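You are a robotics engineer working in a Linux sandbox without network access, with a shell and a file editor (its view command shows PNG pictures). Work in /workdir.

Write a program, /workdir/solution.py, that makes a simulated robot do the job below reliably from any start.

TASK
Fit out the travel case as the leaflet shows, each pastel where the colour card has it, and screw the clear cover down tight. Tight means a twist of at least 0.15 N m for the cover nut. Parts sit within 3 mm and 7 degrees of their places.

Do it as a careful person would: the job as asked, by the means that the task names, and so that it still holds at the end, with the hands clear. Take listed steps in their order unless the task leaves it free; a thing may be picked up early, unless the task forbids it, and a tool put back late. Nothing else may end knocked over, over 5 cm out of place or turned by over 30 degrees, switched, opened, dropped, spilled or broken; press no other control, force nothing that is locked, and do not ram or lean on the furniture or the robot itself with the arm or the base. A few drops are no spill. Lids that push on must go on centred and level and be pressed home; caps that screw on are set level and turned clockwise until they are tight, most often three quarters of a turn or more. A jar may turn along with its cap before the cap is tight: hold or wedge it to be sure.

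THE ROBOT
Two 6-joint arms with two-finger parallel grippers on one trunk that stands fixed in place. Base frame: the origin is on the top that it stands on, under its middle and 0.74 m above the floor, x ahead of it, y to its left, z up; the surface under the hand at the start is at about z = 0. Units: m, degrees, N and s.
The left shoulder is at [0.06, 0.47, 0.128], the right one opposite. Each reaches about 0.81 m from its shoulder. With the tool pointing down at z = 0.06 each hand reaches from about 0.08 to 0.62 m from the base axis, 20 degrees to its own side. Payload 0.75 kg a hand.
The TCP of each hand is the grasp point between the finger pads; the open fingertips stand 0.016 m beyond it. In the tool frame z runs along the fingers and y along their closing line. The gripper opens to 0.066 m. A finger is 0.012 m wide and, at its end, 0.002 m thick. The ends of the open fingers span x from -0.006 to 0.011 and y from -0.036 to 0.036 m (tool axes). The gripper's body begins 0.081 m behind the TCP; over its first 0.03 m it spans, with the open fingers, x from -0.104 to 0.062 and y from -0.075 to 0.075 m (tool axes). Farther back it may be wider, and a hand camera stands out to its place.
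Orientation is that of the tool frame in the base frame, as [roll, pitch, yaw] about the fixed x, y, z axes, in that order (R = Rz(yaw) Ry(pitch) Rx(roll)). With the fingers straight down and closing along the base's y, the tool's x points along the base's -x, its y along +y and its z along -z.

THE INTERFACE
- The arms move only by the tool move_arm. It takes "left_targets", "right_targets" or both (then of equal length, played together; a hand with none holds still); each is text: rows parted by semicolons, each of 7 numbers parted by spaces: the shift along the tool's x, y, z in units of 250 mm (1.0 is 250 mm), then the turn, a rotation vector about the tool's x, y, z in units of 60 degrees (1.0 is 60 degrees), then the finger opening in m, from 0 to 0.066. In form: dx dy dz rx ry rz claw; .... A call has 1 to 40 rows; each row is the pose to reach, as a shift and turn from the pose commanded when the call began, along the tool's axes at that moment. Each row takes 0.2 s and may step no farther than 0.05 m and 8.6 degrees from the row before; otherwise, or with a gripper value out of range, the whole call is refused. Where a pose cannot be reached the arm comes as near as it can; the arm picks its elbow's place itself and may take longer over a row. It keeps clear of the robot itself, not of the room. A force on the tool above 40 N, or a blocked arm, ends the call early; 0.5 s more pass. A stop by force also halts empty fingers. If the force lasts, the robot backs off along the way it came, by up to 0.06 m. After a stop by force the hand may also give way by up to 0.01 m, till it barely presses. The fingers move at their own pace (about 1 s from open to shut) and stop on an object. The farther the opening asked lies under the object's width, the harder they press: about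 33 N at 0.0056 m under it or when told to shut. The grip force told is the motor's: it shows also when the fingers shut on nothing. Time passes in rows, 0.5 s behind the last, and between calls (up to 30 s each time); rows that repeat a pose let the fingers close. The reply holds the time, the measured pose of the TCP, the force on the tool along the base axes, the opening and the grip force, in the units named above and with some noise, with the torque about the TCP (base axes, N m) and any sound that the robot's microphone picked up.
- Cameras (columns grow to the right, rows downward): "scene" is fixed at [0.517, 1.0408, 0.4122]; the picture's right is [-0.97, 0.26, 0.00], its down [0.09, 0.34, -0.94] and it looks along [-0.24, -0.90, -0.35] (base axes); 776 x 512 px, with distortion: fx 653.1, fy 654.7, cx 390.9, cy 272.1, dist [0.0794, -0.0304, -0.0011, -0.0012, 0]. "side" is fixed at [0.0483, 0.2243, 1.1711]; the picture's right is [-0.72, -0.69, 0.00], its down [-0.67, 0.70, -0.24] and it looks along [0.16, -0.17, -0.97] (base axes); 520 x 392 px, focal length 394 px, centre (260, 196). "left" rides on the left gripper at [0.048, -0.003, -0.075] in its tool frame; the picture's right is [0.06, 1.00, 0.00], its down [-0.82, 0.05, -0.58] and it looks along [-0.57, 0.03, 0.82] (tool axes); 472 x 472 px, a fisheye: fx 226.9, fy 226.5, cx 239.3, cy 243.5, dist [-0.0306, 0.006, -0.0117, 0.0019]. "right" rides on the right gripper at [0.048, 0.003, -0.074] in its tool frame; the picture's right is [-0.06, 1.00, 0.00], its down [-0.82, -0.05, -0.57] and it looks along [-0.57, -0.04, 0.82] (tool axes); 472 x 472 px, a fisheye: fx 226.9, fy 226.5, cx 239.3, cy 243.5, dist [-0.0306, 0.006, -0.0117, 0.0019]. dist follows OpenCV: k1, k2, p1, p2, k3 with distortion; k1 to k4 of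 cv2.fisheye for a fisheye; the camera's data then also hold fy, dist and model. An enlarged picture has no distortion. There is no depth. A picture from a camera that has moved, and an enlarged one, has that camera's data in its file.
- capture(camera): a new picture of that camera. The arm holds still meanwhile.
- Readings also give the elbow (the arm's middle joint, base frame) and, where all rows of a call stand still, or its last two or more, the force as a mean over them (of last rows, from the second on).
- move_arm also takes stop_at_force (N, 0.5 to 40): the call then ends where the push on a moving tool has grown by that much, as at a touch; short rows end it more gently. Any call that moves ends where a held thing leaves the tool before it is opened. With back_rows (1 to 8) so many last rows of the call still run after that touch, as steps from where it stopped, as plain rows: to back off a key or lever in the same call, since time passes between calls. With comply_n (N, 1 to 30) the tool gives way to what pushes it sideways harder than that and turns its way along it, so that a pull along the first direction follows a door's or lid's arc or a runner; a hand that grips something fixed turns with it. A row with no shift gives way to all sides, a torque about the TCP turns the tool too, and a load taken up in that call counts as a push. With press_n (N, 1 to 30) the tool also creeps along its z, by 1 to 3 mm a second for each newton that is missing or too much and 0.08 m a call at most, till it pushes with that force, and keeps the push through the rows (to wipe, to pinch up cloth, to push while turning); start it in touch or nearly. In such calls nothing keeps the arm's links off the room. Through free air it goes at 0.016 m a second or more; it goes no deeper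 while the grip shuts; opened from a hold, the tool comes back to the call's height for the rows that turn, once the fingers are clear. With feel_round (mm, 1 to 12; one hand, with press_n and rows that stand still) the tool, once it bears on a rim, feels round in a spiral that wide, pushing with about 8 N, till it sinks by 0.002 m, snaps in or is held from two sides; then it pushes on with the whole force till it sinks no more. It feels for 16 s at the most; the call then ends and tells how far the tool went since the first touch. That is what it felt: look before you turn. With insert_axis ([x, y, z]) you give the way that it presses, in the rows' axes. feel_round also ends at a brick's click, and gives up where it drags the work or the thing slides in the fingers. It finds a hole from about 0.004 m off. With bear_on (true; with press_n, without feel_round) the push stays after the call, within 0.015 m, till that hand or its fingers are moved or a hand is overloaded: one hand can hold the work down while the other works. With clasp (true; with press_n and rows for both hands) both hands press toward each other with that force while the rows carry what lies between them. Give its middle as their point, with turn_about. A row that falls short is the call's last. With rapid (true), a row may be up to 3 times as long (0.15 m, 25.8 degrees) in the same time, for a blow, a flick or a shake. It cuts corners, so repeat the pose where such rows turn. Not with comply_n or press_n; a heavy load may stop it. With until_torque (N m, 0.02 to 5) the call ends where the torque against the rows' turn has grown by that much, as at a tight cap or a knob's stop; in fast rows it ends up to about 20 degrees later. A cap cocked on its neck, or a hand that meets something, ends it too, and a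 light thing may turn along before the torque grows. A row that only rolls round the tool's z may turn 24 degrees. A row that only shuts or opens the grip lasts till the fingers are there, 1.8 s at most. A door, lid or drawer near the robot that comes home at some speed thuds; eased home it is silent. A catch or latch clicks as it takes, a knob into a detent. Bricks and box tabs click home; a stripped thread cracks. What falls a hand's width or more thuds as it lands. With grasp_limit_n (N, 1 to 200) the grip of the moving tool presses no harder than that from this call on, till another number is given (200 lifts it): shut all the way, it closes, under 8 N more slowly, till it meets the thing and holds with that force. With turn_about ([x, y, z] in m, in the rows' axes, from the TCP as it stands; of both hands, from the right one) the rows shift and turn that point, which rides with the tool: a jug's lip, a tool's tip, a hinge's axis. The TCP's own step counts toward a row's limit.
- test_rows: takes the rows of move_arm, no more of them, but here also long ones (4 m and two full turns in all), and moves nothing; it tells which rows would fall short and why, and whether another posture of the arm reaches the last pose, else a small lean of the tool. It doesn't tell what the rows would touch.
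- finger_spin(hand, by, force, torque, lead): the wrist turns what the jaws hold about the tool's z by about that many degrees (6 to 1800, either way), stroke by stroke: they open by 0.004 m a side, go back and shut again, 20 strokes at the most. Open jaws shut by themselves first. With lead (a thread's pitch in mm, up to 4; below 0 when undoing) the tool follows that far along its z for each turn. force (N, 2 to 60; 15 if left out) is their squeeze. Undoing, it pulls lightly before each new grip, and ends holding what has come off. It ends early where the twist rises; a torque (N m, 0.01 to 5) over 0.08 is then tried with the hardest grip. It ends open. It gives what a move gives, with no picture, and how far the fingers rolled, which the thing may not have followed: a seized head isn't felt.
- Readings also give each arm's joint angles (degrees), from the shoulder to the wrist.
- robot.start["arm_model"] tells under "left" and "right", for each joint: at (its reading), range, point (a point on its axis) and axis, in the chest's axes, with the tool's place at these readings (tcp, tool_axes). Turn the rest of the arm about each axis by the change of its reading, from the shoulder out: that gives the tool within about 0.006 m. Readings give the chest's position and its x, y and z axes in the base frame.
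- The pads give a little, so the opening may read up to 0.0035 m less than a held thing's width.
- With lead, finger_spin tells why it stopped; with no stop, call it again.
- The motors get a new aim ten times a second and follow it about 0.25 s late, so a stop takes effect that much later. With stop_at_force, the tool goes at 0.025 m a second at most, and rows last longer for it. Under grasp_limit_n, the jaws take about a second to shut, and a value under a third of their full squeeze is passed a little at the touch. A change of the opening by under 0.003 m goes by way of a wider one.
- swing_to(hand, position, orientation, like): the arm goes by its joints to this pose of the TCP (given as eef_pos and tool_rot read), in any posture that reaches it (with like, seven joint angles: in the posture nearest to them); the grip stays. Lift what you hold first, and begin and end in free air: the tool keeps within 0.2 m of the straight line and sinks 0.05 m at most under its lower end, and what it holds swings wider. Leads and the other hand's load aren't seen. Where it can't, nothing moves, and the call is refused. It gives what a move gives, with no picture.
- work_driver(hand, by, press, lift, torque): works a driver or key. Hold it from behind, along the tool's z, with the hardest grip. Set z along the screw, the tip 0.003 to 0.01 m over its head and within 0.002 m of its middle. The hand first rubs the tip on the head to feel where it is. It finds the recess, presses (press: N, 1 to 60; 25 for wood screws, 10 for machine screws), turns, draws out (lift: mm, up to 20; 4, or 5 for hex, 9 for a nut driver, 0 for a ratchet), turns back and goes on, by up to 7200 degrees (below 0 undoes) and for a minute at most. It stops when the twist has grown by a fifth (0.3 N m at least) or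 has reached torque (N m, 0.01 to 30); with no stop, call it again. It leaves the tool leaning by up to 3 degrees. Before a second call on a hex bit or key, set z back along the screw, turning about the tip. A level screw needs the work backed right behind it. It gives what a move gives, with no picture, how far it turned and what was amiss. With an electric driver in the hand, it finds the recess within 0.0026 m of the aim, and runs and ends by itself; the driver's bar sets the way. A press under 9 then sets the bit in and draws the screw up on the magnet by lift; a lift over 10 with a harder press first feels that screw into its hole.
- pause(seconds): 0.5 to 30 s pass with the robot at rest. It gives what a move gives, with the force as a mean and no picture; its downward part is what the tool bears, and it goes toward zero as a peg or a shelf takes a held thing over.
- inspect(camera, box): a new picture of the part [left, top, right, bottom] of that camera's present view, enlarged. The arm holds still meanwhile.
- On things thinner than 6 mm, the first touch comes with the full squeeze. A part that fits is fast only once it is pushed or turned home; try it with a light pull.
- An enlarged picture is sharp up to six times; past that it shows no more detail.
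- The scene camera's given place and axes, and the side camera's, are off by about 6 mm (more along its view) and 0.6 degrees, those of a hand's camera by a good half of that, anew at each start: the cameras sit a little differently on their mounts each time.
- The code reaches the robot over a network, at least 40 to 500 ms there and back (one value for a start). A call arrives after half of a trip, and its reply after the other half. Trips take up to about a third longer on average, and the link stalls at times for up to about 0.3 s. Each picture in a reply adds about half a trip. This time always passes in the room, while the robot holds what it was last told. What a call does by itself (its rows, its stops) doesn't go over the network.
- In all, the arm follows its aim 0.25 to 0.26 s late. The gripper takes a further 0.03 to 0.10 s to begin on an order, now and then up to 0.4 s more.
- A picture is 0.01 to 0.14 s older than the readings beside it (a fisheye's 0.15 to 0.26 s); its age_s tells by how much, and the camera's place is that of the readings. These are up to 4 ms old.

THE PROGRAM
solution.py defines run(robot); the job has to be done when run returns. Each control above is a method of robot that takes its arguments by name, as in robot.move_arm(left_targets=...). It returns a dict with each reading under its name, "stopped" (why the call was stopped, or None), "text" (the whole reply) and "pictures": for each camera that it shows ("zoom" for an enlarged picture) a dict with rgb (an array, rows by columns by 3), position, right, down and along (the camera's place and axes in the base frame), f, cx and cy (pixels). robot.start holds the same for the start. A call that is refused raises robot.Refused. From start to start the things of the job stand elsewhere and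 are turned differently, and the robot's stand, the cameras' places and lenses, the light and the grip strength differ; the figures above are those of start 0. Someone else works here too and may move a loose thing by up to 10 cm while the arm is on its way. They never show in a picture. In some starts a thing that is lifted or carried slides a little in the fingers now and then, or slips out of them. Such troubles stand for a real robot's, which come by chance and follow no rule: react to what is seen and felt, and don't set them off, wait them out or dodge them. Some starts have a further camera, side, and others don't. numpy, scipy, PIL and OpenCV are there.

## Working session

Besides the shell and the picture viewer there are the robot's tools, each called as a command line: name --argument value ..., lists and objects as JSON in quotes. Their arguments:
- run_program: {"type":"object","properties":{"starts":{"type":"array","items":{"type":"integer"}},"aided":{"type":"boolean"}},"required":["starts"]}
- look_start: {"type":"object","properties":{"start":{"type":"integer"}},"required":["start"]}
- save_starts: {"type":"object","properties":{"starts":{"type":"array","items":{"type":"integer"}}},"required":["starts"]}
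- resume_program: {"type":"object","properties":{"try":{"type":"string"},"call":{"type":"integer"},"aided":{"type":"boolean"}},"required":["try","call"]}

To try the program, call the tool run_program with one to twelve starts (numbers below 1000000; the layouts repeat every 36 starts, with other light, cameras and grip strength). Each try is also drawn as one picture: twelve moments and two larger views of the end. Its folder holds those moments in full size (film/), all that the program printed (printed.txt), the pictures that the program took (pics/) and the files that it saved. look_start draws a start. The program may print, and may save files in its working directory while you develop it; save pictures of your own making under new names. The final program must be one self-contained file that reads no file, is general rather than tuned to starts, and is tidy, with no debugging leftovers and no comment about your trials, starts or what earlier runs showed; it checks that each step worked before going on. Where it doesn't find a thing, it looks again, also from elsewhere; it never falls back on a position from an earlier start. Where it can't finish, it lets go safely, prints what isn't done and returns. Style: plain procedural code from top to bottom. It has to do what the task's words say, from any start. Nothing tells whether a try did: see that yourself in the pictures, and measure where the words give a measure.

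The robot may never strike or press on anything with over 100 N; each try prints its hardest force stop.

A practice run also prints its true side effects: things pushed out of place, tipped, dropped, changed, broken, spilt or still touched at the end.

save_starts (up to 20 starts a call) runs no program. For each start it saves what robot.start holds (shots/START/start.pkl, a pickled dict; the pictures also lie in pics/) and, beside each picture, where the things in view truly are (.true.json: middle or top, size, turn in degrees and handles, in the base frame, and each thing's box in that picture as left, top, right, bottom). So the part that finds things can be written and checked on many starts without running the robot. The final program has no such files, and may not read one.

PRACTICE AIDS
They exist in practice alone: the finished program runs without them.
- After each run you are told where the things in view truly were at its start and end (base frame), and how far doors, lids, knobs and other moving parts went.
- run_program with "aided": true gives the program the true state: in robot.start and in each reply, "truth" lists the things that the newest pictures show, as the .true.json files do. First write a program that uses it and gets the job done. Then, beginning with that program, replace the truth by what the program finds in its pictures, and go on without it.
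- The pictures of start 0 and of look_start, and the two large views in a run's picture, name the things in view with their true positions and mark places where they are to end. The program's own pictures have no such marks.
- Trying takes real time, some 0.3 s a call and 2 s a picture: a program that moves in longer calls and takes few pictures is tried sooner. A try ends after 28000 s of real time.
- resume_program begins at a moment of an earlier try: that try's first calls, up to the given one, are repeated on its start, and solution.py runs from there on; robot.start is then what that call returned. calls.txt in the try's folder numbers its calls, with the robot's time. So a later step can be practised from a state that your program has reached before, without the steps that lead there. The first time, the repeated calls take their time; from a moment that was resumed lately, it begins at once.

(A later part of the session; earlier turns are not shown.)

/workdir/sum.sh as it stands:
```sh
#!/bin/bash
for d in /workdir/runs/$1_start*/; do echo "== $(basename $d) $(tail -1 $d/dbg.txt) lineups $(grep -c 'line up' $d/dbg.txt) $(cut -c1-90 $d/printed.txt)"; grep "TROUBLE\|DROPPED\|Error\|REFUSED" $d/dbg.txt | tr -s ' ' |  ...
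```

run_program --starts '[78,1008,2017,3026,4035,5044,6053,7064,8078,9087,10096,11105]'

```text
start 78: the program ran to its end; ended at 1816 s after 819 calls; force stops 0; side effects: none; picture: runs/039_start78/film.png
truly, at the start (base frame, m): case divider middle [0.196, 0.0, 0.015], turned 0.0 degrees; case divider middle [0.23, 0.0, 0.015], turned 0.0 degrees; case divider middle [0.264, 0.0, 0.015], turned 0.0 degrees; yellow half stick middle [0.425, -0.325, 0.012], turned -77.0 degrees; orange half stick middle [0.421, -0.524, 0.008], turned -35.0 degrees; red half stick middle [0.204, -0.145, 0.008], turned 17.0 degrees; pink half stick middle [0.512, -0.176, 0.008], turned 42.0 degrees; purple half stick middle [0.358, -0.404, 0.012], turned -105.0 degrees; blue half stick middle [0.526, -0.254, 0.008], turned -90.0 degrees; teal half stick middle [0.54, -0.465, 0.008], turned 98.0 degrees; green half stick middle [0.501, -0.351, 0.008], turned 111.0 degrees; brown half stick middle [0.174, -0.204, 0.008], turned 93.0 degrees; white half stick middle [0.381, -0.249, 0.012], turned -88.0 degrees; grey half stick middle [0.371, -0.312, 0.012], turned -74.0 degrees; black half stick middle [0.264, -0.404, 0.012], turned 80.0 degrees; clear case cover middle [0.268, 0.294, 0.011], turned 168.0 degrees
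truly, at the end (base frame, m): case divider middle [0.385, -0.067, 0.018], turned -91.0 degrees; case divider middle [0.385, 0.0, 0.018], turned 90.0 degrees; case divider middle [0.386, 0.065, 0.018], turned 89.0 degrees; yellow half stick middle [0.42, 0.098, 0.018], turned -90.0 degrees; orange half stick middle [0.385, 0.099, 0.018], turned -90.0 degrees; red half stick middle [0.351, 0.099, 0.018], turned -91.0 degrees; pink half stick middle [0.42, 0.032, 0.018], turned 89.0 degrees; purple half stick middle [0.386, 0.033, 0.018], turned -91.0 degrees; blue half stick middle [0.351, 0.034, 0.018], turned -90.0 degrees; teal half stick middle [0.418, -0.035, 0.018], turned 90.0 degrees; green half stick middle [0.385, -0.033, 0.018], turned -91.0 degrees; brown half stick middle [0.351, -0.033, 0.018], turned 89.0 degrees; white half stick middle [0.419, -0.1, 0.018], turned -91.0 degrees; grey half stick middle [0.384, -0.099, 0.018], turned -90.0 degrees; black half stick middle [0.35, -0.1, 0.018], turned 89.0 degrees; clear case cover middle [0.385, -0.002, 0.041], turned -91.0 degrees

start 1008: the program ran to its end; ended at 1235 s after 674 calls; force stops 0; side effects: none; picture: runs/039_start1008/film.png
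truly, at the start (base frame, m): case divider middle [0.196, 0.1, 0.015], turned 0.0 degrees; case divider middle [0.23, 0.1, 0.015], turned 0.0 degrees; case divider middle [0.264, 0.1, 0.015], turned 0.0 degrees; yellow half stick middle [0.561, 0.019, 0.008], turned 74.0 degrees; orange half stick middle [0.168, -0.309, 0.008], turned -111.0 degrees; red half stick middle [0.49, -0.204, 0.008], turned -102.0 degrees; pink half stick middle [0.494, -0.292, 0.008], turned -10.0 degrees; purple half stick middle [0.143, 0.161, 0.008], turned 84.0 degrees; blue half stick middle [0.325, -0.266, 0.012], turned -77.0 degrees; teal half stick middle [0.496, -0.099, 0.008], turned -132.0 degrees; green half stick middle [0.397, -0.412, 0.008], turned 96.0 degrees; brown half stick middle [0.132, -0.104, 0.008], turned 31.0 degrees; white half stick middle [0.243, -0.042, 0.008], turned 173.0 degrees; grey half stick middle [0.397, -0.294, 0.012], turned 73.0 degrees; black half stick middle [0.182, -0.178, 0.008], turned 30.0 degrees; clear case cover middle [0.294, 0.458, 0.011], turned -86.0 degrees
truly, at the end (base frame, m): case divider middle [0.386, 0.034, 0.018], turned 90.0 degrees; case divider middle [0.386, 0.1, 0.018], turned 90.0 degrees; case divider middle [0.386, 0.166, 0.018], turned 90.0 degrees; yellow half stick middle [0.421, 0.198, 0.018], turned 90.0 degrees; orange half stick middle [0.386, 0.199, 0.018], turned -90.0 degrees; red half stick middle [0.352, 0.199, 0.018], turned -90.0 degrees; pink half stick middle [0.421, 0.132, 0.018], turned -90.0 degrees; purple half stick middle [0.387, 0.132, 0.018], turned 90.0 degrees; blue half stick middle [0.352, 0.133, 0.018], turned -90.0 degrees; teal half stick middle [0.421, 0.067, 0.018], turned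 -90.0 degrees; green half stick middle [0.386, 0.068, 0.018], turned -91.0 degrees; brown half stick middle [0.352, 0.068, 0.018], turned 90.0 degrees; white half stick middle [0.243, -0.042, 0.008], turned 173.0 degrees; grey half stick middle [0.397, -0.294, 0.012], turned 73.0 degrees; black half stick middle [0.182, -0.178, 0.008], turned 30.0 degrees; clear case cover middle [0.294, 0.458, 0.011], turned -86.0 degrees
Stopped: the pastel is nowhere in sight. Not done: pastel 3 of bay 3, pastel 1 of bay 4, pastel 2 of bay 4, pastel 3 of bay 4, the cover, nut 1, nut 2.

start 2017: the program ran to its end; ended at 1812 s after 953 calls; force stops 0; side effects: none; picture: runs/039_start2017/film.png
truly, at the start (base frame, m): case divider middle [0.196, 0.1, 0.015], turned 0.0 degrees; case divider middle [0.23, 0.1, 0.015], turned 0.0 degrees; case divider middle [0.264, 0.1, 0.015], turned 0.0 degrees; yellow half stick middle [0.554, 0.063, 0.008], turned -18.0 degrees; orange half stick middle [0.284, -0.237, 0.012], turned -151.0 degrees; red half stick middle [0.246, -0.044, 0.008], turned 144.0 degrees; pink half stick middle [0.606, -0.328, 0.008], turned -151.0 degrees; purple half stick middle [0.102, -0.026, 0.008], turned -166.0 degrees; blue half stick middle [0.175, -0.269, 0.008], turned -122.0 degrees; teal half stick middle [0.325, -0.44, 0.008], turned -154.0 degrees; green half stick middle [0.184, -0.002, 0.008], turned 83.0 degrees; brown half stick middle [0.394, -0.123, 0.012], turned 98.0 degrees; white half stick middle [0.501, -0.237, 0.008], turned 37.0 degrees; grey half stick middle [0.402, -0.419, 0.008], turned -173.0 degrees; black half stick middle [0.296, -0.162, 0.012], turned 175.0 degrees; clear case cover middle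 [0.342, 0.371, 0.011], turned 0.0 degrees
truly, at the end (base frame, m): case divider middle [0.384, 0.035, 0.018], turned 90.0 degrees; case divider middle [0.385, 0.101, 0.018], turned 90.0 degrees; case divider middle [0.386, 0.167, 0.018], turned 90.0 degrees; yellow half stick middle [0.419, 0.2, 0.018], turned 89.0 degrees; orange half stick middle [0.386, 0.2, 0.018], turned -90.0 degrees; red half stick middle [0.352, 0.2, 0.018], turned 90.0 degrees; pink half stick middle [0.42, 0.133, 0.018], turned -90.0 degrees; purple half stick middle [0.386, 0.133, 0.018], turned 90.0 degrees; blue half stick middle [0.352, 0.133, 0.018], turned -90.0 degrees; teal half stick middle [0.418, 0.067, 0.018], turned -91.0 degrees; green half stick middle [0.384, 0.068, 0.018], turned 89.0 degrees; brown half stick middle [0.35, 0.068, 0.018], turned 89.0 degrees; white half stick middle [0.419, 0.002, 0.018], turned 90.0 degrees; grey half stick middle [0.384, 0.002, 0.018], turned -91.0 degrees; black half stick middle [0.349, 0.001, 0.018], turned -91.0 degrees; clear case cover middle [0.385, 0.1, 0.041], turned 89.0 degrees

start 3026: the program ran to its end; ended at 2230 s after 1166 calls; force stops 0; side effects: none; picture: runs/039_start3026/film.png
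truly, at the start (base frame, m): case divider middle [0.196, 0.0, 0.015], turned 0.0 degrees; case divider middle [0.23, 0.0, 0.015], turned 0.0 degrees; case divider middle [0.264, 0.0, 0.015], turned 0.0 degrees; yellow half stick middle [0.492, -0.309, 0.008], turned 21.0 degrees; orange half stick middle [0.311, -0.373, 0.012], turned 59.0 degrees; red half stick middle [0.126, -0.102, 0.008], turned 1.0 degrees; pink half stick middle [0.353, -0.494, 0.008], turned 165.0 degrees; purple half stick middle [0.261, -0.304, 0.012], turned 171.0 degrees; blue half stick middle [0.109, -0.266, 0.008], turned -2.0 degrees; teal half stick middle [0.274, -0.218, 0.012], turned 115.0 degrees; green half stick middle [0.335, -0.202, 0.012], turned -180.0 degrees; brown half stick middle [0.216, -0.492, 0.008], turned 133.0 degrees; white half stick middle [0.068, -0.097, 0.008], turned 120.0 degrees; grey half stick middle [0.563, -0.45, 0.008], turned 123.0 degrees; black half stick middle [0.492, -0.244, 0.008], turned -44.0 degrees; clear case cover middle [0.326, 0.388, 0.011], turned -169.0 degrees
truly, at the end (base frame, m): case divider middle [0.386, -0.065, 0.018], turned -90.0 degrees; case divider middle [0.386, 0.001, 0.018], turned -90.0 degrees; case divider middle [0.385, 0.067, 0.018], turned 90.0 degrees; yellow half stick middle [0.42, 0.099, 0.018], turned 90.0 degrees; orange half stick middle [0.386, 0.101, 0.018], turned -90.0 degrees; red half stick middle [0.352, 0.1, 0.018], turned -89.0 degrees; pink half stick middle [0.42, 0.035, 0.018], turned -89.0 degrees; purple half stick middle [0.386, 0.035, 0.018], turned -90.0 degrees; blue half stick middle [0.352, 0.033, 0.018], turned 90.0 degrees; teal half stick middle [0.42, -0.032, 0.018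], turned 89.0 degrees; green half stick middle [0.386, -0.031, 0.018], turned -90.0 degrees; brown half stick middle [0.352, -0.031, 0.018], turned 90.0 degrees; white half stick middle [0.42, -0.097, 0.018], turned -90.0 degrees; grey half stick middle [0.386, -0.098, 0.018], turned -91.0 degrees; black half stick middle [0.351, -0.097, 0.018], turned 89.0 degrees; clear case cover middle [0.386, 0.001, 0.041], turned -90.0 degrees

start 4035: the program ran to its end; ended at 1671 s after 876 calls; force stops 0; side effects: none; picture: runs/039_start4035/film.png
truly, at the start (base frame, m): case divider middle [0.196, 0.1, 0.015], turned 0.0 degrees; case divider middle [0.23, 0.1, 0.015], turned 0.0 degrees; case divider middle [0.264, 0.1, 0.015], turned 0.0 degrees; yellow half stick middle [0.075, 0.166, 0.008], turned 163.0 degrees; orange half stick middle [0.453, -0.349, 0.008], turned -164.0 degrees; red half stick middle [0.51, -0.299, 0.008], turned -4.0 degrees; pink half stick middle [0.124, 0.022, 0.008], turned 42.0 degrees; purple half stick middle [0.375, -0.293, 0.012], turned -42.0 degrees; blue half stick middle [0.505, -0.18, 0.008], turned 88.0 degrees; teal half stick middle [0.468, -0.092, 0.008], turned -31.0 degrees; green half stick middle [0.403, -0.41, 0.008], turned 121.0 degrees; brown half stick middle [0.302, -0.139, 0.012], turned -68.0 degrees; white half stick middle [0.091, -0.111, 0.008], turned -177.0 degrees; grey half stick middle [0.182, -0.249, 0.008], turned -58.0 degrees; black half stick middle [0.407, -0.192, 0.012], turned -152.0 degrees; clear case cover middle [0.299, 0.473, 0.011], turned 177.0 degrees
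truly, at the end (base frame, m): case divider middle [0.384, 0.032, 0.018], turned 90.0 degrees; case divider middle [0.384, 0.099, 0.018], turned 90.0 degrees; case divider middle [0.384, 0.164, 0.018], turned 90.0 degrees; yellow half stick middle [0.418, 0.198, 0.018], turned 89.0 degrees; orange half stick middle [0.384, 0.198, 0.018], turned -90.0 degrees; red half stick middle [0.35, 0.198, 0.018], turned 90.0 degrees; pink half stick middle [0.419, 0.131, 0.018], turned -90.0 degrees; purple half stick middle [0.384, 0.131, 0.018], turned -90.0 degrees; blue half stick middle [0.35, 0.131, 0.018], turned 90.0 degrees; teal half stick middle [0.418, 0.067, 0.018], turned 89.0 degrees; green half stick middle [0.384, 0.067, 0.018], turned 90.0 degrees; brown half stick middle [0.35, 0.067, 0.018], turned -90.0 degrees; white half stick middle [0.418, 0.0, 0.018], turned 90.0 degrees; grey half stick middle [0.384, 0.001, 0.018], turned -90.0 degrees; black half stick middle [0.35, 0.001, 0.018], turned -90.0 degrees; clear case cover middle [0.383, 0.098, 0.041], turned 90.0 degrees

start 5044: the program ran to its end; ended at 1943 s after 954 calls; force stops 0; side effects: none; picture: runs/039_start5044/film.png
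truly, at the start (base frame, m): case divider middle [0.146, 0.15, 0.015], turned 0.0 degrees; case divider middle [0.18, 0.15, 0.015], turned 0.0 degrees; case divider middle [0.214, 0.15, 0.015], turned 0.0 degrees; yellow half stick middle [0.14, 0.048, 0.008], turned 91.0 degrees; orange half stick middle [0.436, -0.124, 0.008], turned 1.0 degrees; red half stick middle [0.213, -0.188, 0.012], turned 85.0 degrees; pink half stick middle [0.086, -0.164, 0.008], turned 136.0 degrees; purple half stick middle [0.074, 0.033, 0.008], turned 79.0 degrees; blue half stick middle [0.588, -0.254, 0.008], turned 130.0 degrees; teal half stick middle [0.346, -0.027, 0.008], turned 0.0 degrees; green half stick middle [-0.005, 0.1, 0.008], turned -74.0 degrees; brown half stick middle [0.236, -0.353, 0.008], turned -47.0 degrees; white half stick middle [0.366, -0.348, 0.008], turned 175.0 degrees; grey half stick middle [0.173, -0.165, 0.008], turned -89.0 degrees; black half stick middle [0.221, -0.118, 0.012], turned 142.0 degrees; clear case cover middle [0.276, 0.482, 0.011], turned -2.0 degrees
truly, at the end (base frame, m): case divider middle [0.335, 0.083, 0.018], turned 90.0 degrees; case divider middle [0.335, 0.149, 0.018], turned 90.0 degrees; case divider middle [0.335, 0.215, 0.018], turned 90.0 degrees; yellow half stick middle [0.369, 0.248, 0.018], turned 91.0 degrees; orange half stick middle [0.335, 0.248, 0.018], turned 90.0 degrees; red half stick middle [0.301, 0.248, 0.018], turned 90.0 degrees; pink half stick middle [0.369, 0.181, 0.018], turned 91.0 degrees; purple half stick middle [0.336, 0.181, 0.018], turned 90.0 degrees; blue half stick middle [0.302, 0.181, 0.018], turned 90.0 degrees; teal half stick middle [0.369, 0.115, 0.018], turned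 90.0 degrees; green half stick middle [0.336, 0.116, 0.018], turned 90.0 degrees; brown half stick middle [0.302, 0.117, 0.018], turned -91.0 degrees; white half stick middle [0.37, 0.051, 0.018], turned -91.0 degrees; grey half stick middle [0.335, 0.049, 0.018], turned -90.0 degrees; black half stick middle [0.302, 0.05, 0.018], turned 90.0 degrees; clear case cover middle [0.336, 0.148, 0.041], turned -90.0 degrees

start 6053: the program ran to its end; ended at 1730 s after 850 calls; force stops 0; side effects: none; picture: runs/039_start6053/film.png
truly, at the start (base frame, m): case divider middle [0.196, 0.1, 0.015], turned 0.0 degrees; case divider middle [0.23, 0.1, 0.015], turned 0.0 degrees; case divider middle [0.264, 0.1, 0.015], turned 0.0 degrees; yellow half stick middle [0.176, -0.198, 0.008], turned -147.0 degrees; orange half stick middle [0.443, -0.42, 0.008], turned -119.0 degrees; red half stick middle [0.108, 0.051, 0.008], turned 124.0 degrees; pink half stick middle [0.357, -0.366, 0.008], turned 165.0 degrees; purple half stick middle [0.278, -0.406, 0.008], turned 72.0 degrees; blue half stick middle [0.303, -0.191, 0.012], turned -50.0 degrees; teal half stick middle [0.506, -0.064, 0.008], turned -15.0 degrees; green half stick middle [0.203, -0.333, 0.008], turned -83.0 degrees; brown half stick middle [0.523, -0.117, 0.008], turned -65.0 degrees; white half stick middle [0.114, -0.012, 0.008], turned -96.0 degrees; grey half stick middle [0.498, -0.311, 0.008], turned -150.0 degrees; black half stick middle [0.44, -0.139, 0.012], turned 96.0 degrees; clear case cover middle [0.344, 0.398, 0.011], turned 0.0 degrees
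truly, at the end (base frame, m): case divider middle [0.385, 0.035, 0.018], turned 90.0 degrees; case divider middle [0.385, 0.1, 0.018], turned 90.0 degrees; case divider middle [0.385, 0.166, 0.018], turned 90.0 degrees; yellow half stick middle [0.419, 0.199, 0.018], turned -90.0 degrees; orange half stick middle [0.384, 0.2, 0.018], turned -90.0 degrees; red half stick middle [0.35, 0.2, 0.018], turned 90.0 degrees; pink half stick middle [0.419, 0.134, 0.018], turned 90.0 degrees; purple half stick middle [0.385, 0.134, 0.018], turned 91.0 degrees; blue half stick middle [0.351, 0.133, 0.018], turned -90.0 degrees; teal half stick middle [0.42, 0.068, 0.018], turned 90.0 degrees; green half stick middle [0.385, 0.068, 0.018], turned 90.0 degrees; brown half stick middle [0.352, 0.068, 0.018], turned -90.0 degrees; white half stick middle [0.419, 0.001, 0.018], turned -90.0 degrees; grey half stick middle [0.386, 0.002, 0.018], turned -90.0 degrees; black half stick middle [0.352, 0.002, 0.018], turned 91.0 degrees; clear case cover middle [0.385, 0.101, 0.041], turned 90.0 degrees

start 7064: the program ran to its end; ended at 1850 s after 961 calls; force stops 0; side effects: none; picture: runs/039_start7064/film.png
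truly, at the start (base frame, m): case divider middle [0.196, 0.1, 0.015], turned 0.0 degrees; case divider middle [0.23, 0.1, 0.015], turned 0.0 degrees; case divider middle [0.264, 0.1, 0.015], turned 0.0 degrees; yellow half stick middle [0.132, 0.04, 0.008], turned 37.0 degrees; orange half stick middle [0.49, -0.242, 0.008], turned -64.0 degrees; red half stick middle [0.418, -0.147, 0.012], turned -158.0 degrees; pink half stick middle [0.188, -0.292, 0.008], turned -164.0 degrees; purple half stick middle [0.157, -0.098, 0.008], turned 176.0 degrees; blue half stick middle [0.5, -0.344, 0.008], turned -67.0 degrees; teal half stick middle [0.377, -0.413, 0.008], turned -57.0 degrees; green half stick middle [0.225, -0.024, 0.008], turned 45.0 degrees; brown half stick middle [0.515, -0.051, 0.008], turned 131.0 degrees; white half stick middle [0.322, -0.122, 0.012], turned -39.0 degrees; grey half stick middle [0.509, -0.132, 0.008], turned 152.0 degrees; black half stick middle [0.153, -0.212, 0.008], turned -23.0 degrees; clear case cover middle [0.373, 0.46, 0.011], turned 114.0 degrees
truly, at the end (base frame, m): case divider middle [0.384, 0.034, 0.018], turned 89.0 degrees; case divider middle [0.385, 0.1, 0.018], turned 90.0 degrees; case divider middle [0.385, 0.166, 0.018], turned 90.0 degrees; yellow half stick middle [0.42, 0.198, 0.018], turned -90.0 degrees; orange half stick middle [0.384, 0.2, 0.018], turned -91.0 degrees; red half stick middle [0.351, 0.199, 0.018], turned -90.0 degrees; pink half stick middle [0.42, 0.132, 0.018], turned -90.0 degrees; purple half stick middle [0.385, 0.134, 0.018], turned 89.0 degrees; blue half stick middle [0.351, 0.132, 0.018], turned -90.0 degrees; teal half stick middle [0.418, 0.068, 0.018], turned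 -90.0 degrees; green half stick middle [0.384, 0.067, 0.018], turned 90.0 degrees; brown half stick middle [0.351, 0.067, 0.018], turned 90.0 degrees; white half stick middle [0.419, 0.002, 0.018], turned -91.0 degrees; grey half stick middle [0.384, 0.001, 0.018], turned -89.0 degrees; black half stick middle [0.35, 0.002, 0.018], turned -90.0 degrees; clear case cover middle [0.385, 0.101, 0.041], turned 89.0 degrees

start 8078: the program ran to its end; ended at 1773 s after 959 calls; force stops 0; side effects: none; picture: runs/039_start8078/film.png
truly, at the start (base frame, m): case divider middle [0.196, 0.1, 0.015], turned 0.0 degrees; case divider middle [0.23, 0.1, 0.015], turned 0.0 degrees; case divider middle [0.264, 0.1, 0.015], turned 0.0 degrees; yellow half stick middle [0.365, -0.28, 0.012], turned -5.0 degrees; orange half stick middle [0.32, -0.151, 0.012], turned -127.0 degrees; red half stick middle [0.364, -0.072, 0.008], turned -1.0 degrees; pink half stick middle [0.171, -0.207, 0.008], turned 176.0 degrees; purple half stick middle [0.183, -0.321, 0.008], turned 30.0 degrees; blue half stick middle [0.113, -0.1, 0.008], turned 175.0 degrees; teal half stick middle [0.408, -0.208, 0.012], turned 25.0 degrees; green half stick middle [0.315, -0.219, 0.012], turned -165.0 degrees; brown half stick middle [0.542, -0.352, 0.008], turned -179.0 degrees; white half stick middle [0.131, 0.023, 0.008], turned -59.0 degrees; grey half stick middle [0.303, -0.312, 0.012], turned 10.0 degrees; black half stick middle [0.354, -0.393, 0.008], turned 22.0 degrees; clear case cover middle [0.388, 0.466, 0.011], turned 97.0 degrees
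truly, at the end (base frame, m): case divider middle [0.384, 0.035, 0.018], turned 90.0 degrees; case divider middle [0.385, 0.101, 0.018], turned 90.0 degrees; case divider middle [0.385, 0.167, 0.018], turned 90.0 degrees; yellow half stick middle [0.419, 0.199, 0.018], turned 90.0 degrees; orange half stick middle [0.384, 0.2, 0.018], turned -90.0 degrees; red half stick middle [0.35, 0.199, 0.018], turned 90.0 degrees; pink half stick middle [0.418, 0.133, 0.018], turned -90.0 degrees; purple half stick middle [0.385, 0.134, 0.018], turned 90.0 degrees; blue half stick middle [0.35, 0.134, 0.018], turned -89.0 degrees; teal half stick middle [0.419, 0.069, 0.018], turned 89.0 degrees; green half stick middle [0.385, 0.068, 0.018], turned -90.0 degrees; brown half stick middle [0.35, 0.069, 0.018], turned -91.0 degrees; white half stick middle [0.419, 0.001, 0.018], turned -90.0 degrees; grey half stick middle [0.383, 0.001, 0.018], turned 90.0 degrees; black half stick middle [0.35, 0.001, 0.018], turned 90.0 degrees; clear case cover middle [0.384, 0.101, 0.041], turned 90.0 degrees

start 9087: the program ran to its end; ended at 1842 s after 920 calls; force stops 0; side effects: none; picture: runs/039_start9087/film.png
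truly, at the start (base frame, m): case divider middle [0.196, 0.1, 0.015], turned 0.0 degrees; case divider middle [0.23, 0.1, 0.015], turned 0.0 degrees; case divider middle [0.264, 0.1, 0.015], turned 0.0 degrees; yellow half stick middle [0.109, -0.05, 0.008], turned 115.0 degrees; orange half stick middle [0.512, 0.084, 0.008], turned 96.0 degrees; red half stick middle [0.426, -0.3, 0.012], turned -93.0 degrees; pink half stick middle [0.501, -0.133, 0.008], turned -99.0 degrees; purple half stick middle [0.174, -0.177, 0.008], turned -106.0 degrees; blue half stick middle [0.174, -0.279, 0.008], turned 56.0 degrees; teal half stick middle [0.269, -0.103, 0.012], turned 179.0 degrees; green half stick middle [0.321, -0.43, 0.008], turned 6.0 degrees; brown half stick middle [0.19, -0.009, 0.008], turned 100.0 degrees; white half stick middle [0.517, -0.231, 0.008], turned 169.0 degrees; grey half stick middle [0.22, -0.381, 0.008], turned -1.0 degrees; black half stick middle [0.442, -0.373, 0.008], turned 70.0 degrees; clear case cover middle [0.37, 0.478, 0.011], turned 169.0 degrees
truly, at the end (base frame, m): case divider middle [0.386, 0.035, 0.018], turned 90.0 degrees; case divider middle [0.386, 0.101, 0.018], turned 90.0 degrees; case divider middle [0.386, 0.167, 0.018], turned 90.0 degrees; yellow half stick middle [0.421, 0.199, 0.018], turned 90.0 degrees; orange half stick middle [0.387, 0.199, 0.018], turned 90.0 degrees; red half stick middle [0.353, 0.199, 0.018], turned -90.0 degrees; pink half stick middle [0.42, 0.133, 0.018], turned -91.0 degrees; purple half stick middle [0.386, 0.133, 0.018], turned 91.0 degrees; blue half stick middle [0.352, 0.134, 0.018], turned 90.0 degrees; teal half stick middle [0.419, 0.068, 0.018], turned 90.0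 degrees; green half stick middle [0.386, 0.068, 0.018], turned 90.0 degrees; brown half stick middle [0.352, 0.068, 0.018], turned 90.0 degrees; white half stick middle [0.418, 0.003, 0.018], turned -90.0 degrees; grey half stick middle [0.385, 0.002, 0.018], turned 89.0 degrees; black half stick middle [0.351, 0.003, 0.018], turned 90.0 degrees; clear case cover middle [0.386, 0.101, 0.041], turned 89.0 degrees

start 10096: the program ran to its end; ended at 1627 s after 879 calls; force stops 0; side effects: none; picture: runs/039_start10096/film.png
truly, at the start (base frame, m): case divider middle [0.196, 0.1, 0.015], turned 0.0 degrees; case divider middle [0.23, 0.1, 0.015], turned 0.0 degrees; case divider middle [0.264, 0.1, 0.015], turned 0.0 degrees; yellow half stick middle [0.272, -0.389, 0.008], turned -137.0 degrees; orange half stick middle [0.288, -0.131, 0.012], turned 95.0 degrees; red half stick middle [0.565, -0.359, 0.008], turned -131.0 degrees; pink half stick middle [0.513, 0.008, 0.008], turned 64.0 degrees; purple half stick middle [0.097, -0.169, 0.008], turned -114.0 degrees; blue half stick middle [0.408, -0.28, 0.012], turned 160.0 degrees; teal half stick middle [0.558, -0.298, 0.008], turned -175.0 degrees; green half stick middle [0.41, -0.227, 0.012], turned -15.0 degrees; brown half stick middle [0.513, -0.124, 0.008], turned 109.0 degrees; white half stick middle [0.079, -0.085, 0.008], turned 72.0 degrees; grey half stick middle [0.148, 0.0, 0.008], turned -169.0 degrees; black half stick middle [0.282, -0.19, 0.012], turned 10.0 degrees; clear case cover middle [0.324, 0.479, 0.011], turned 24.0 degrees
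truly, at the end (base frame, m): case divider middle [0.384, 0.033, 0.018], turned 90.0 degrees; case divider middle [0.384, 0.099, 0.018], turned 90.0 degrees; case divider middle [0.385, 0.165, 0.018], turned 90.0 degrees; yellow half stick middle [0.419, 0.197, 0.018], turned -90.0 degrees; orange half stick middle [0.385, 0.197, 0.018], turned -90.0 degrees; red half stick middle [0.351, 0.197, 0.018], turned -90.0 degrees; pink half stick middle [0.418, 0.131, 0.018], turned 90.0 degrees; purple half stick middle [0.385, 0.132, 0.018], turned -91.0 degrees; teal half stick middle [0.419, 0.066, 0.018], turned -90.0 degrees; green half stick middle [0.384, 0.066, 0.018], turned -90.0 degrees; brown half stick middle [0.35, 0.067, 0.018], turned 89.0 degrees; white half stick middle [0.417, 0.001, 0.018], turned 90.0 degrees; grey half stick middle [0.385, 0.0, 0.018], turned -91.0 degrees; black half stick middle [0.35, -0.001, 0.018], turned 89.0 degrees; clear case cover middle [0.384, 0.098, 0.041], turned 90.0 degrees; cover nut middle [0.385, 0.237, 0.041], turned -73.0 degrees

start 11105: the program ran to its end; ended at 1887 s after 886 calls; force stops 0; side effects: none; picture: runs/039_start11105/film.png
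truly, at the start (base frame, m): case divider middle [0.196, 0.1, 0.015], turned 0.0 degrees; case divider middle [0.23, 0.1, 0.015], turned 0.0 degrees; case divider middle [0.264, 0.1, 0.015], turned 0.0 degrees; yellow half stick middle [0.538, -0.082, 0.008], turned 32.0 degrees; orange half stick middle [0.195, -0.017, 0.008], turned 2.0 degrees; red half stick middle [0.062, -0.081, 0.008], turned 66.0 degrees; pink half stick middle [0.54, -0.143, 0.008], turned 0.0 degrees; purple half stick middle [0.556, -0.201, 0.008], turned 76.0 degrees; blue half stick middle [0.334, -0.078, 0.008], turned -8.0 degrees; teal half stick middle [0.549, -0.323, 0.008], turned -148.0 degrees; green half stick middle [0.287, -0.228, 0.012], turned 23.0 degrees; brown half stick middle [0.179, -0.301, 0.008], turned -26.0 degrees; white half stick middle [0.127, -0.245, 0.008], turned -152.0 degrees; grey half stick middle [0.41, -0.394, 0.008], turned -42.0 degrees; black half stick middle [0.478, -0.39, 0.008], turned -111.0 degrees; clear case cover middle [0.339, 0.476, 0.011], turned 106.0 degrees
truly, at the end (base frame, m): case divider middle [0.384, 0.034, 0.018], turned 90.0 degrees; case divider middle [0.384, 0.1, 0.018], turned 90.0 degrees; case divider middle [0.384, 0.166, 0.018], turned 90.0 degrees; yellow half stick middle [0.418, 0.199, 0.018], turned 90.0 degrees; orange half stick middle [0.384, 0.199, 0.018], turned -90.0 degrees; red half stick middle [0.351, 0.199, 0.018], turned 90.0 degrees; pink half stick middle [0.418, 0.132, 0.018], turned 90.0 degrees; purple half stick middle [0.384, 0.133, 0.018], turned 90.0 degrees; blue half stick middle [0.35, 0.134, 0.018], turned -90.0 degrees; teal half stick middle [0.418, 0.067, 0.018], turned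 -90.0 degrees; green half stick middle [0.384, 0.068, 0.018], turned 90.0 degrees; brown half stick middle [0.351, 0.068, 0.018], turned -91.0 degrees; white half stick middle [0.419, 0.002, 0.018], turned -90.0 degrees; grey half stick middle [0.384, 0.001, 0.018], turned 90.0 degrees; black half stick middle [0.351, 0.001, 0.018], turned -90.0 degrees; clear case cover middle [0.385, 0.099, 0.041], turned 90.0 degrees
```

```bash
cd /workdir && ./sum.sh 039 2>&1 | cut -c1-220 | head -120
```

```text
== 039_start1008 674 real time 1011 cpu 79 lineups 12 Stopped: the pastel is nowhere in sight. Not done: pastel 3 of bay 3, pastel 1 of bay 4, p
536 TROUBLE the pastel slipped out of the fingers
536 DROPPED [416.94 64.04 13.8 ] [ 495.07 -106.13 -0.35] 0.0
== 039_start10096 879 real time 1417 cpu 71 lineups 18 
== 039_start11105 886 real time 1534 cpu 72 lineups 19 
88 TROUBLE not seated
== 039_start2017 953 real time 1584 cpu 81 lineups 21 
257 TROUBLE the pastel is not where it was
== 039_start3026 1166 real time 1820 cpu 91 lineups 23 
267 TROUBLE the fingers don't get around the pastel
363 TROUBLE not seated
538 TROUBLE the pastel does not go home
617 TROUBLE not seated
753 TROUBLE the fingers missed the pastel
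== 039_start4035 876 real time 1427 cpu 70 lineups 18 
== 039_start5044 954 real time 1599 cpu 81 lineups 18 
301 TROUBLE plan anew True
== 039_start6053 850 real time 1414 cpu 69 lineups 18 
== 039_start7064 961 real time 1600 cpu 78 lineups 20 
179 TROUBLE not seated
702 TROUBLE the cover is not where it was
== 039_start78 819 real time 1483 cpu 73 lineups 18 
441 TROUBLE the pastel is not where it was
== 039_start8078 959 real time 1486 cpu 72 lineups 20 
176 TROUBLE not seated
285 TROUBLE not seated
== 039_start9087 920 real time 1580 cpu 77 lineups 19 
194 TROUBLE plan anew False
```

```bash
cd /workdir && wc -l src/*.py && cat src/90_job.py
```

```text
   28 src/00_head.py
   57 src/10_geometry.py
   51 src/20_arm.py
  180 src/30_motion.py
  140 src/40_vision.py
  117 src/50_shapes.py
   93 src/55_calibration.py
  264 src/60_find.py
  168 src/70_plan.py
   97 src/75_survey.py
  249 src/80_handle.py
  111 src/90_job.py
 1555 total
# ---------------------------------------------------------------- the job

def list_places():
    """The places to fill, in the leaflet's order, with their poses in the case's frame."""
    places = [{"kind": "divider", "name": f"divider {k + 1}", "seat": flat(0, y, SLOT_FLOOR)} for k, y in enumerate(SLOT_Y)]
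    places += [{"kind": "pastel", "name": f"pastel {k % 3 + 1} of bay {k // 3 + 1}", "field": k,
                "seat": flat(x, y, POCKET_FLOOR, np.pi / 2)} for k, (y, x) in enumerate(itertools.product(BAY_Y, ROW_X))]
    places += [{"kind": "cover", "name": "the cover", "seat": flat(0, 0, CASE_TOP, np.pi / 2)}]
    return places + [{"kind": "nut", "name": f"nut {k + 1}", "seat": flat(0, y, CASE_TOP + SIZE["cover"][2])} for k, y in enumerate(STUD_Y)]


def plan(world, thing, place):
    """The arm, the grip and the goal for the thing's next move, and whether that is its last."""
    room, kind = obstacles(world, thing), thing["kind"]
    goals = [world["case"] @ place["seat"] @ turn("z", yaw * DEG) for yaw in range(0, 360, 30 if kind == "nut" else 180)]
    firsts, lasts = holds(world, room, kind, thing["pose"]), holds(world, room, kind, goals[0])
    direct = direct_move(room, [hold for hold in firsts if hold[2]["fits"]], goals)
    by_table = move_by_table(room, firsts, [hold for hold in lasts if hold[2]["fits"]]) if direct[0] > 3 else [np.inf]
    dbg("PLAN", place["name"], round(direct[0], 1), round(by_table[0], 1))  #D
    if min(direct[0], by_table[0]) == np.inf:
        raise Trouble(f"no grip takes the {kind} to its place")
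    return (*direct[1:], True) if direct[0] < by_table[0] + 2.5 else (*by_table[1:], False)


def check_seat(world, arm, thing, seat):
    """Tells whether the thing sits at its place. If it doesn't, it stays among the loose things."""
    off, tilt = look_at_seat(world, arm, thing, seat)
    return norm(off * [0.6, 0.6, 1]) < 2.6 * MM and norm(tilt) < 5.5 * DEG


def advance(world, place):
    """Move the part for this place once. Tells whether it is home now."""
    for arm in world["arms"]:
        if arm["load"]:
            lay_down(world, arm, arm["load"]["pose"])
    for change in LOOKOUT_CHANGES:
        if not world["stock taken"] or not choices(world, place):
            take_stock(world, look_around(world, change))
    if not choices(world, place):
        raise Stuck(f"the {place['kind']} is nowhere in sight")
    thing = min(choices(world, place), key=lambda thing: apart(thing["pose"], world["case"] @ place["seat"]))
    arm, grip, goal, last = plan(world, thing, place)
    arm["opening"] = max(grip["opening"], 0.04)
    travel(world, arm, raised(thing["pose"] @ grip["approach"], 0.075))
    if not in_case(world, thing["pose"]):
        look_at(world, arm, thing)
    blocked = effort(obstacles(world, thing), arm, thing["pose"] @ grip["approach"], grip["opening"]) == np.inf
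    if blocked or all(other is not thing for other in choices(world, place)):
        dbg("TROUBLE plan anew", blocked)  #D
        return False
    take_up(world, arm, thing, grip)
    if not last:
        lay_down(world, arm, goal)
        return False
    seat = inv(world["case"]) @ goal
    insert(world, arm, seat)
    if thing["kind"] == "nut":
        if not screw_down(world, arm, seat):
            print(f"Not done for certain: {place['name']} is on its stud, but may not be tight.")
    else:
        let_go(world, arm)
        if not check_seat(world, arm, thing, seat):
            dbg("TROUBLE not seated")  #D
            return False
    corners = points_on(MARK[thing["kind"]], place["seat"])
    world["fitted"][place["name"]] = np.r_[np.c_[corners.min(0) - MM, corners.max(0) + MM].ravel(), 0][None]
    take_off_list(world["loose"], thing)
    return True


def fill(world, place):
    """Fill a place. After any trouble the table is looked over again."""
    reason = "it does not sit right"
    for _ in range(10):
        try:
            if advance(world, place):
                return
        except (Trouble, world["refused"]) as trouble:
            dbg("TROUBLE", trouble)  #D
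            reason, world["stock taken"] = trouble, False
            for arm in world["arms"]:
                if arm["load"] and isinstance(trouble, Dropped):
                    dbg("DROPPED", (tool_of(arm) @ arm["load"]["held"])[:3, 3] / MM, arm["load"]["pose"][:3, 3] / MM, arm["width"])  #D
                    world["loose"].append(arm["load"])
                    arm["load"] = None
                    KEEP.setdefault("drop", []).append(slim(look(arm)))  #D
    raise Stuck(reason)


def run(robot):
    world = {"arms": [new_arm(name, robot) for name in ("left", "right")], "to do": list_places(), "fitted": {}, "vacant": [],
             "refused": robot.Refused}
    for arm in world["arms"]:
        note(arm, robot.start)
        lose_step(arm)
    try:
        for arm in world["arms"][::-1]:
            swing(arm, resting_pose(arm))
        get_bearings(world)
        while world["to do"]:
            fill(world, world["to do"][0])
            world["to do"].pop(0)
    except (Trouble, Stuck, robot.Refused) as trouble:
        print(f"Stopped: {trouble}. Not done: {', '.join(place['name'] for place in world['to do'])}.")
    for arm in world["arms"]:
        try:
            if arm["load"]:
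                lay_down(world, arm, arm["load"]["pose"])
            park(arm)
        except (Trouble, robot.Refused) as trouble:
            print(f"The {arm['name']} hand could not get clear: {trouble}.")
```

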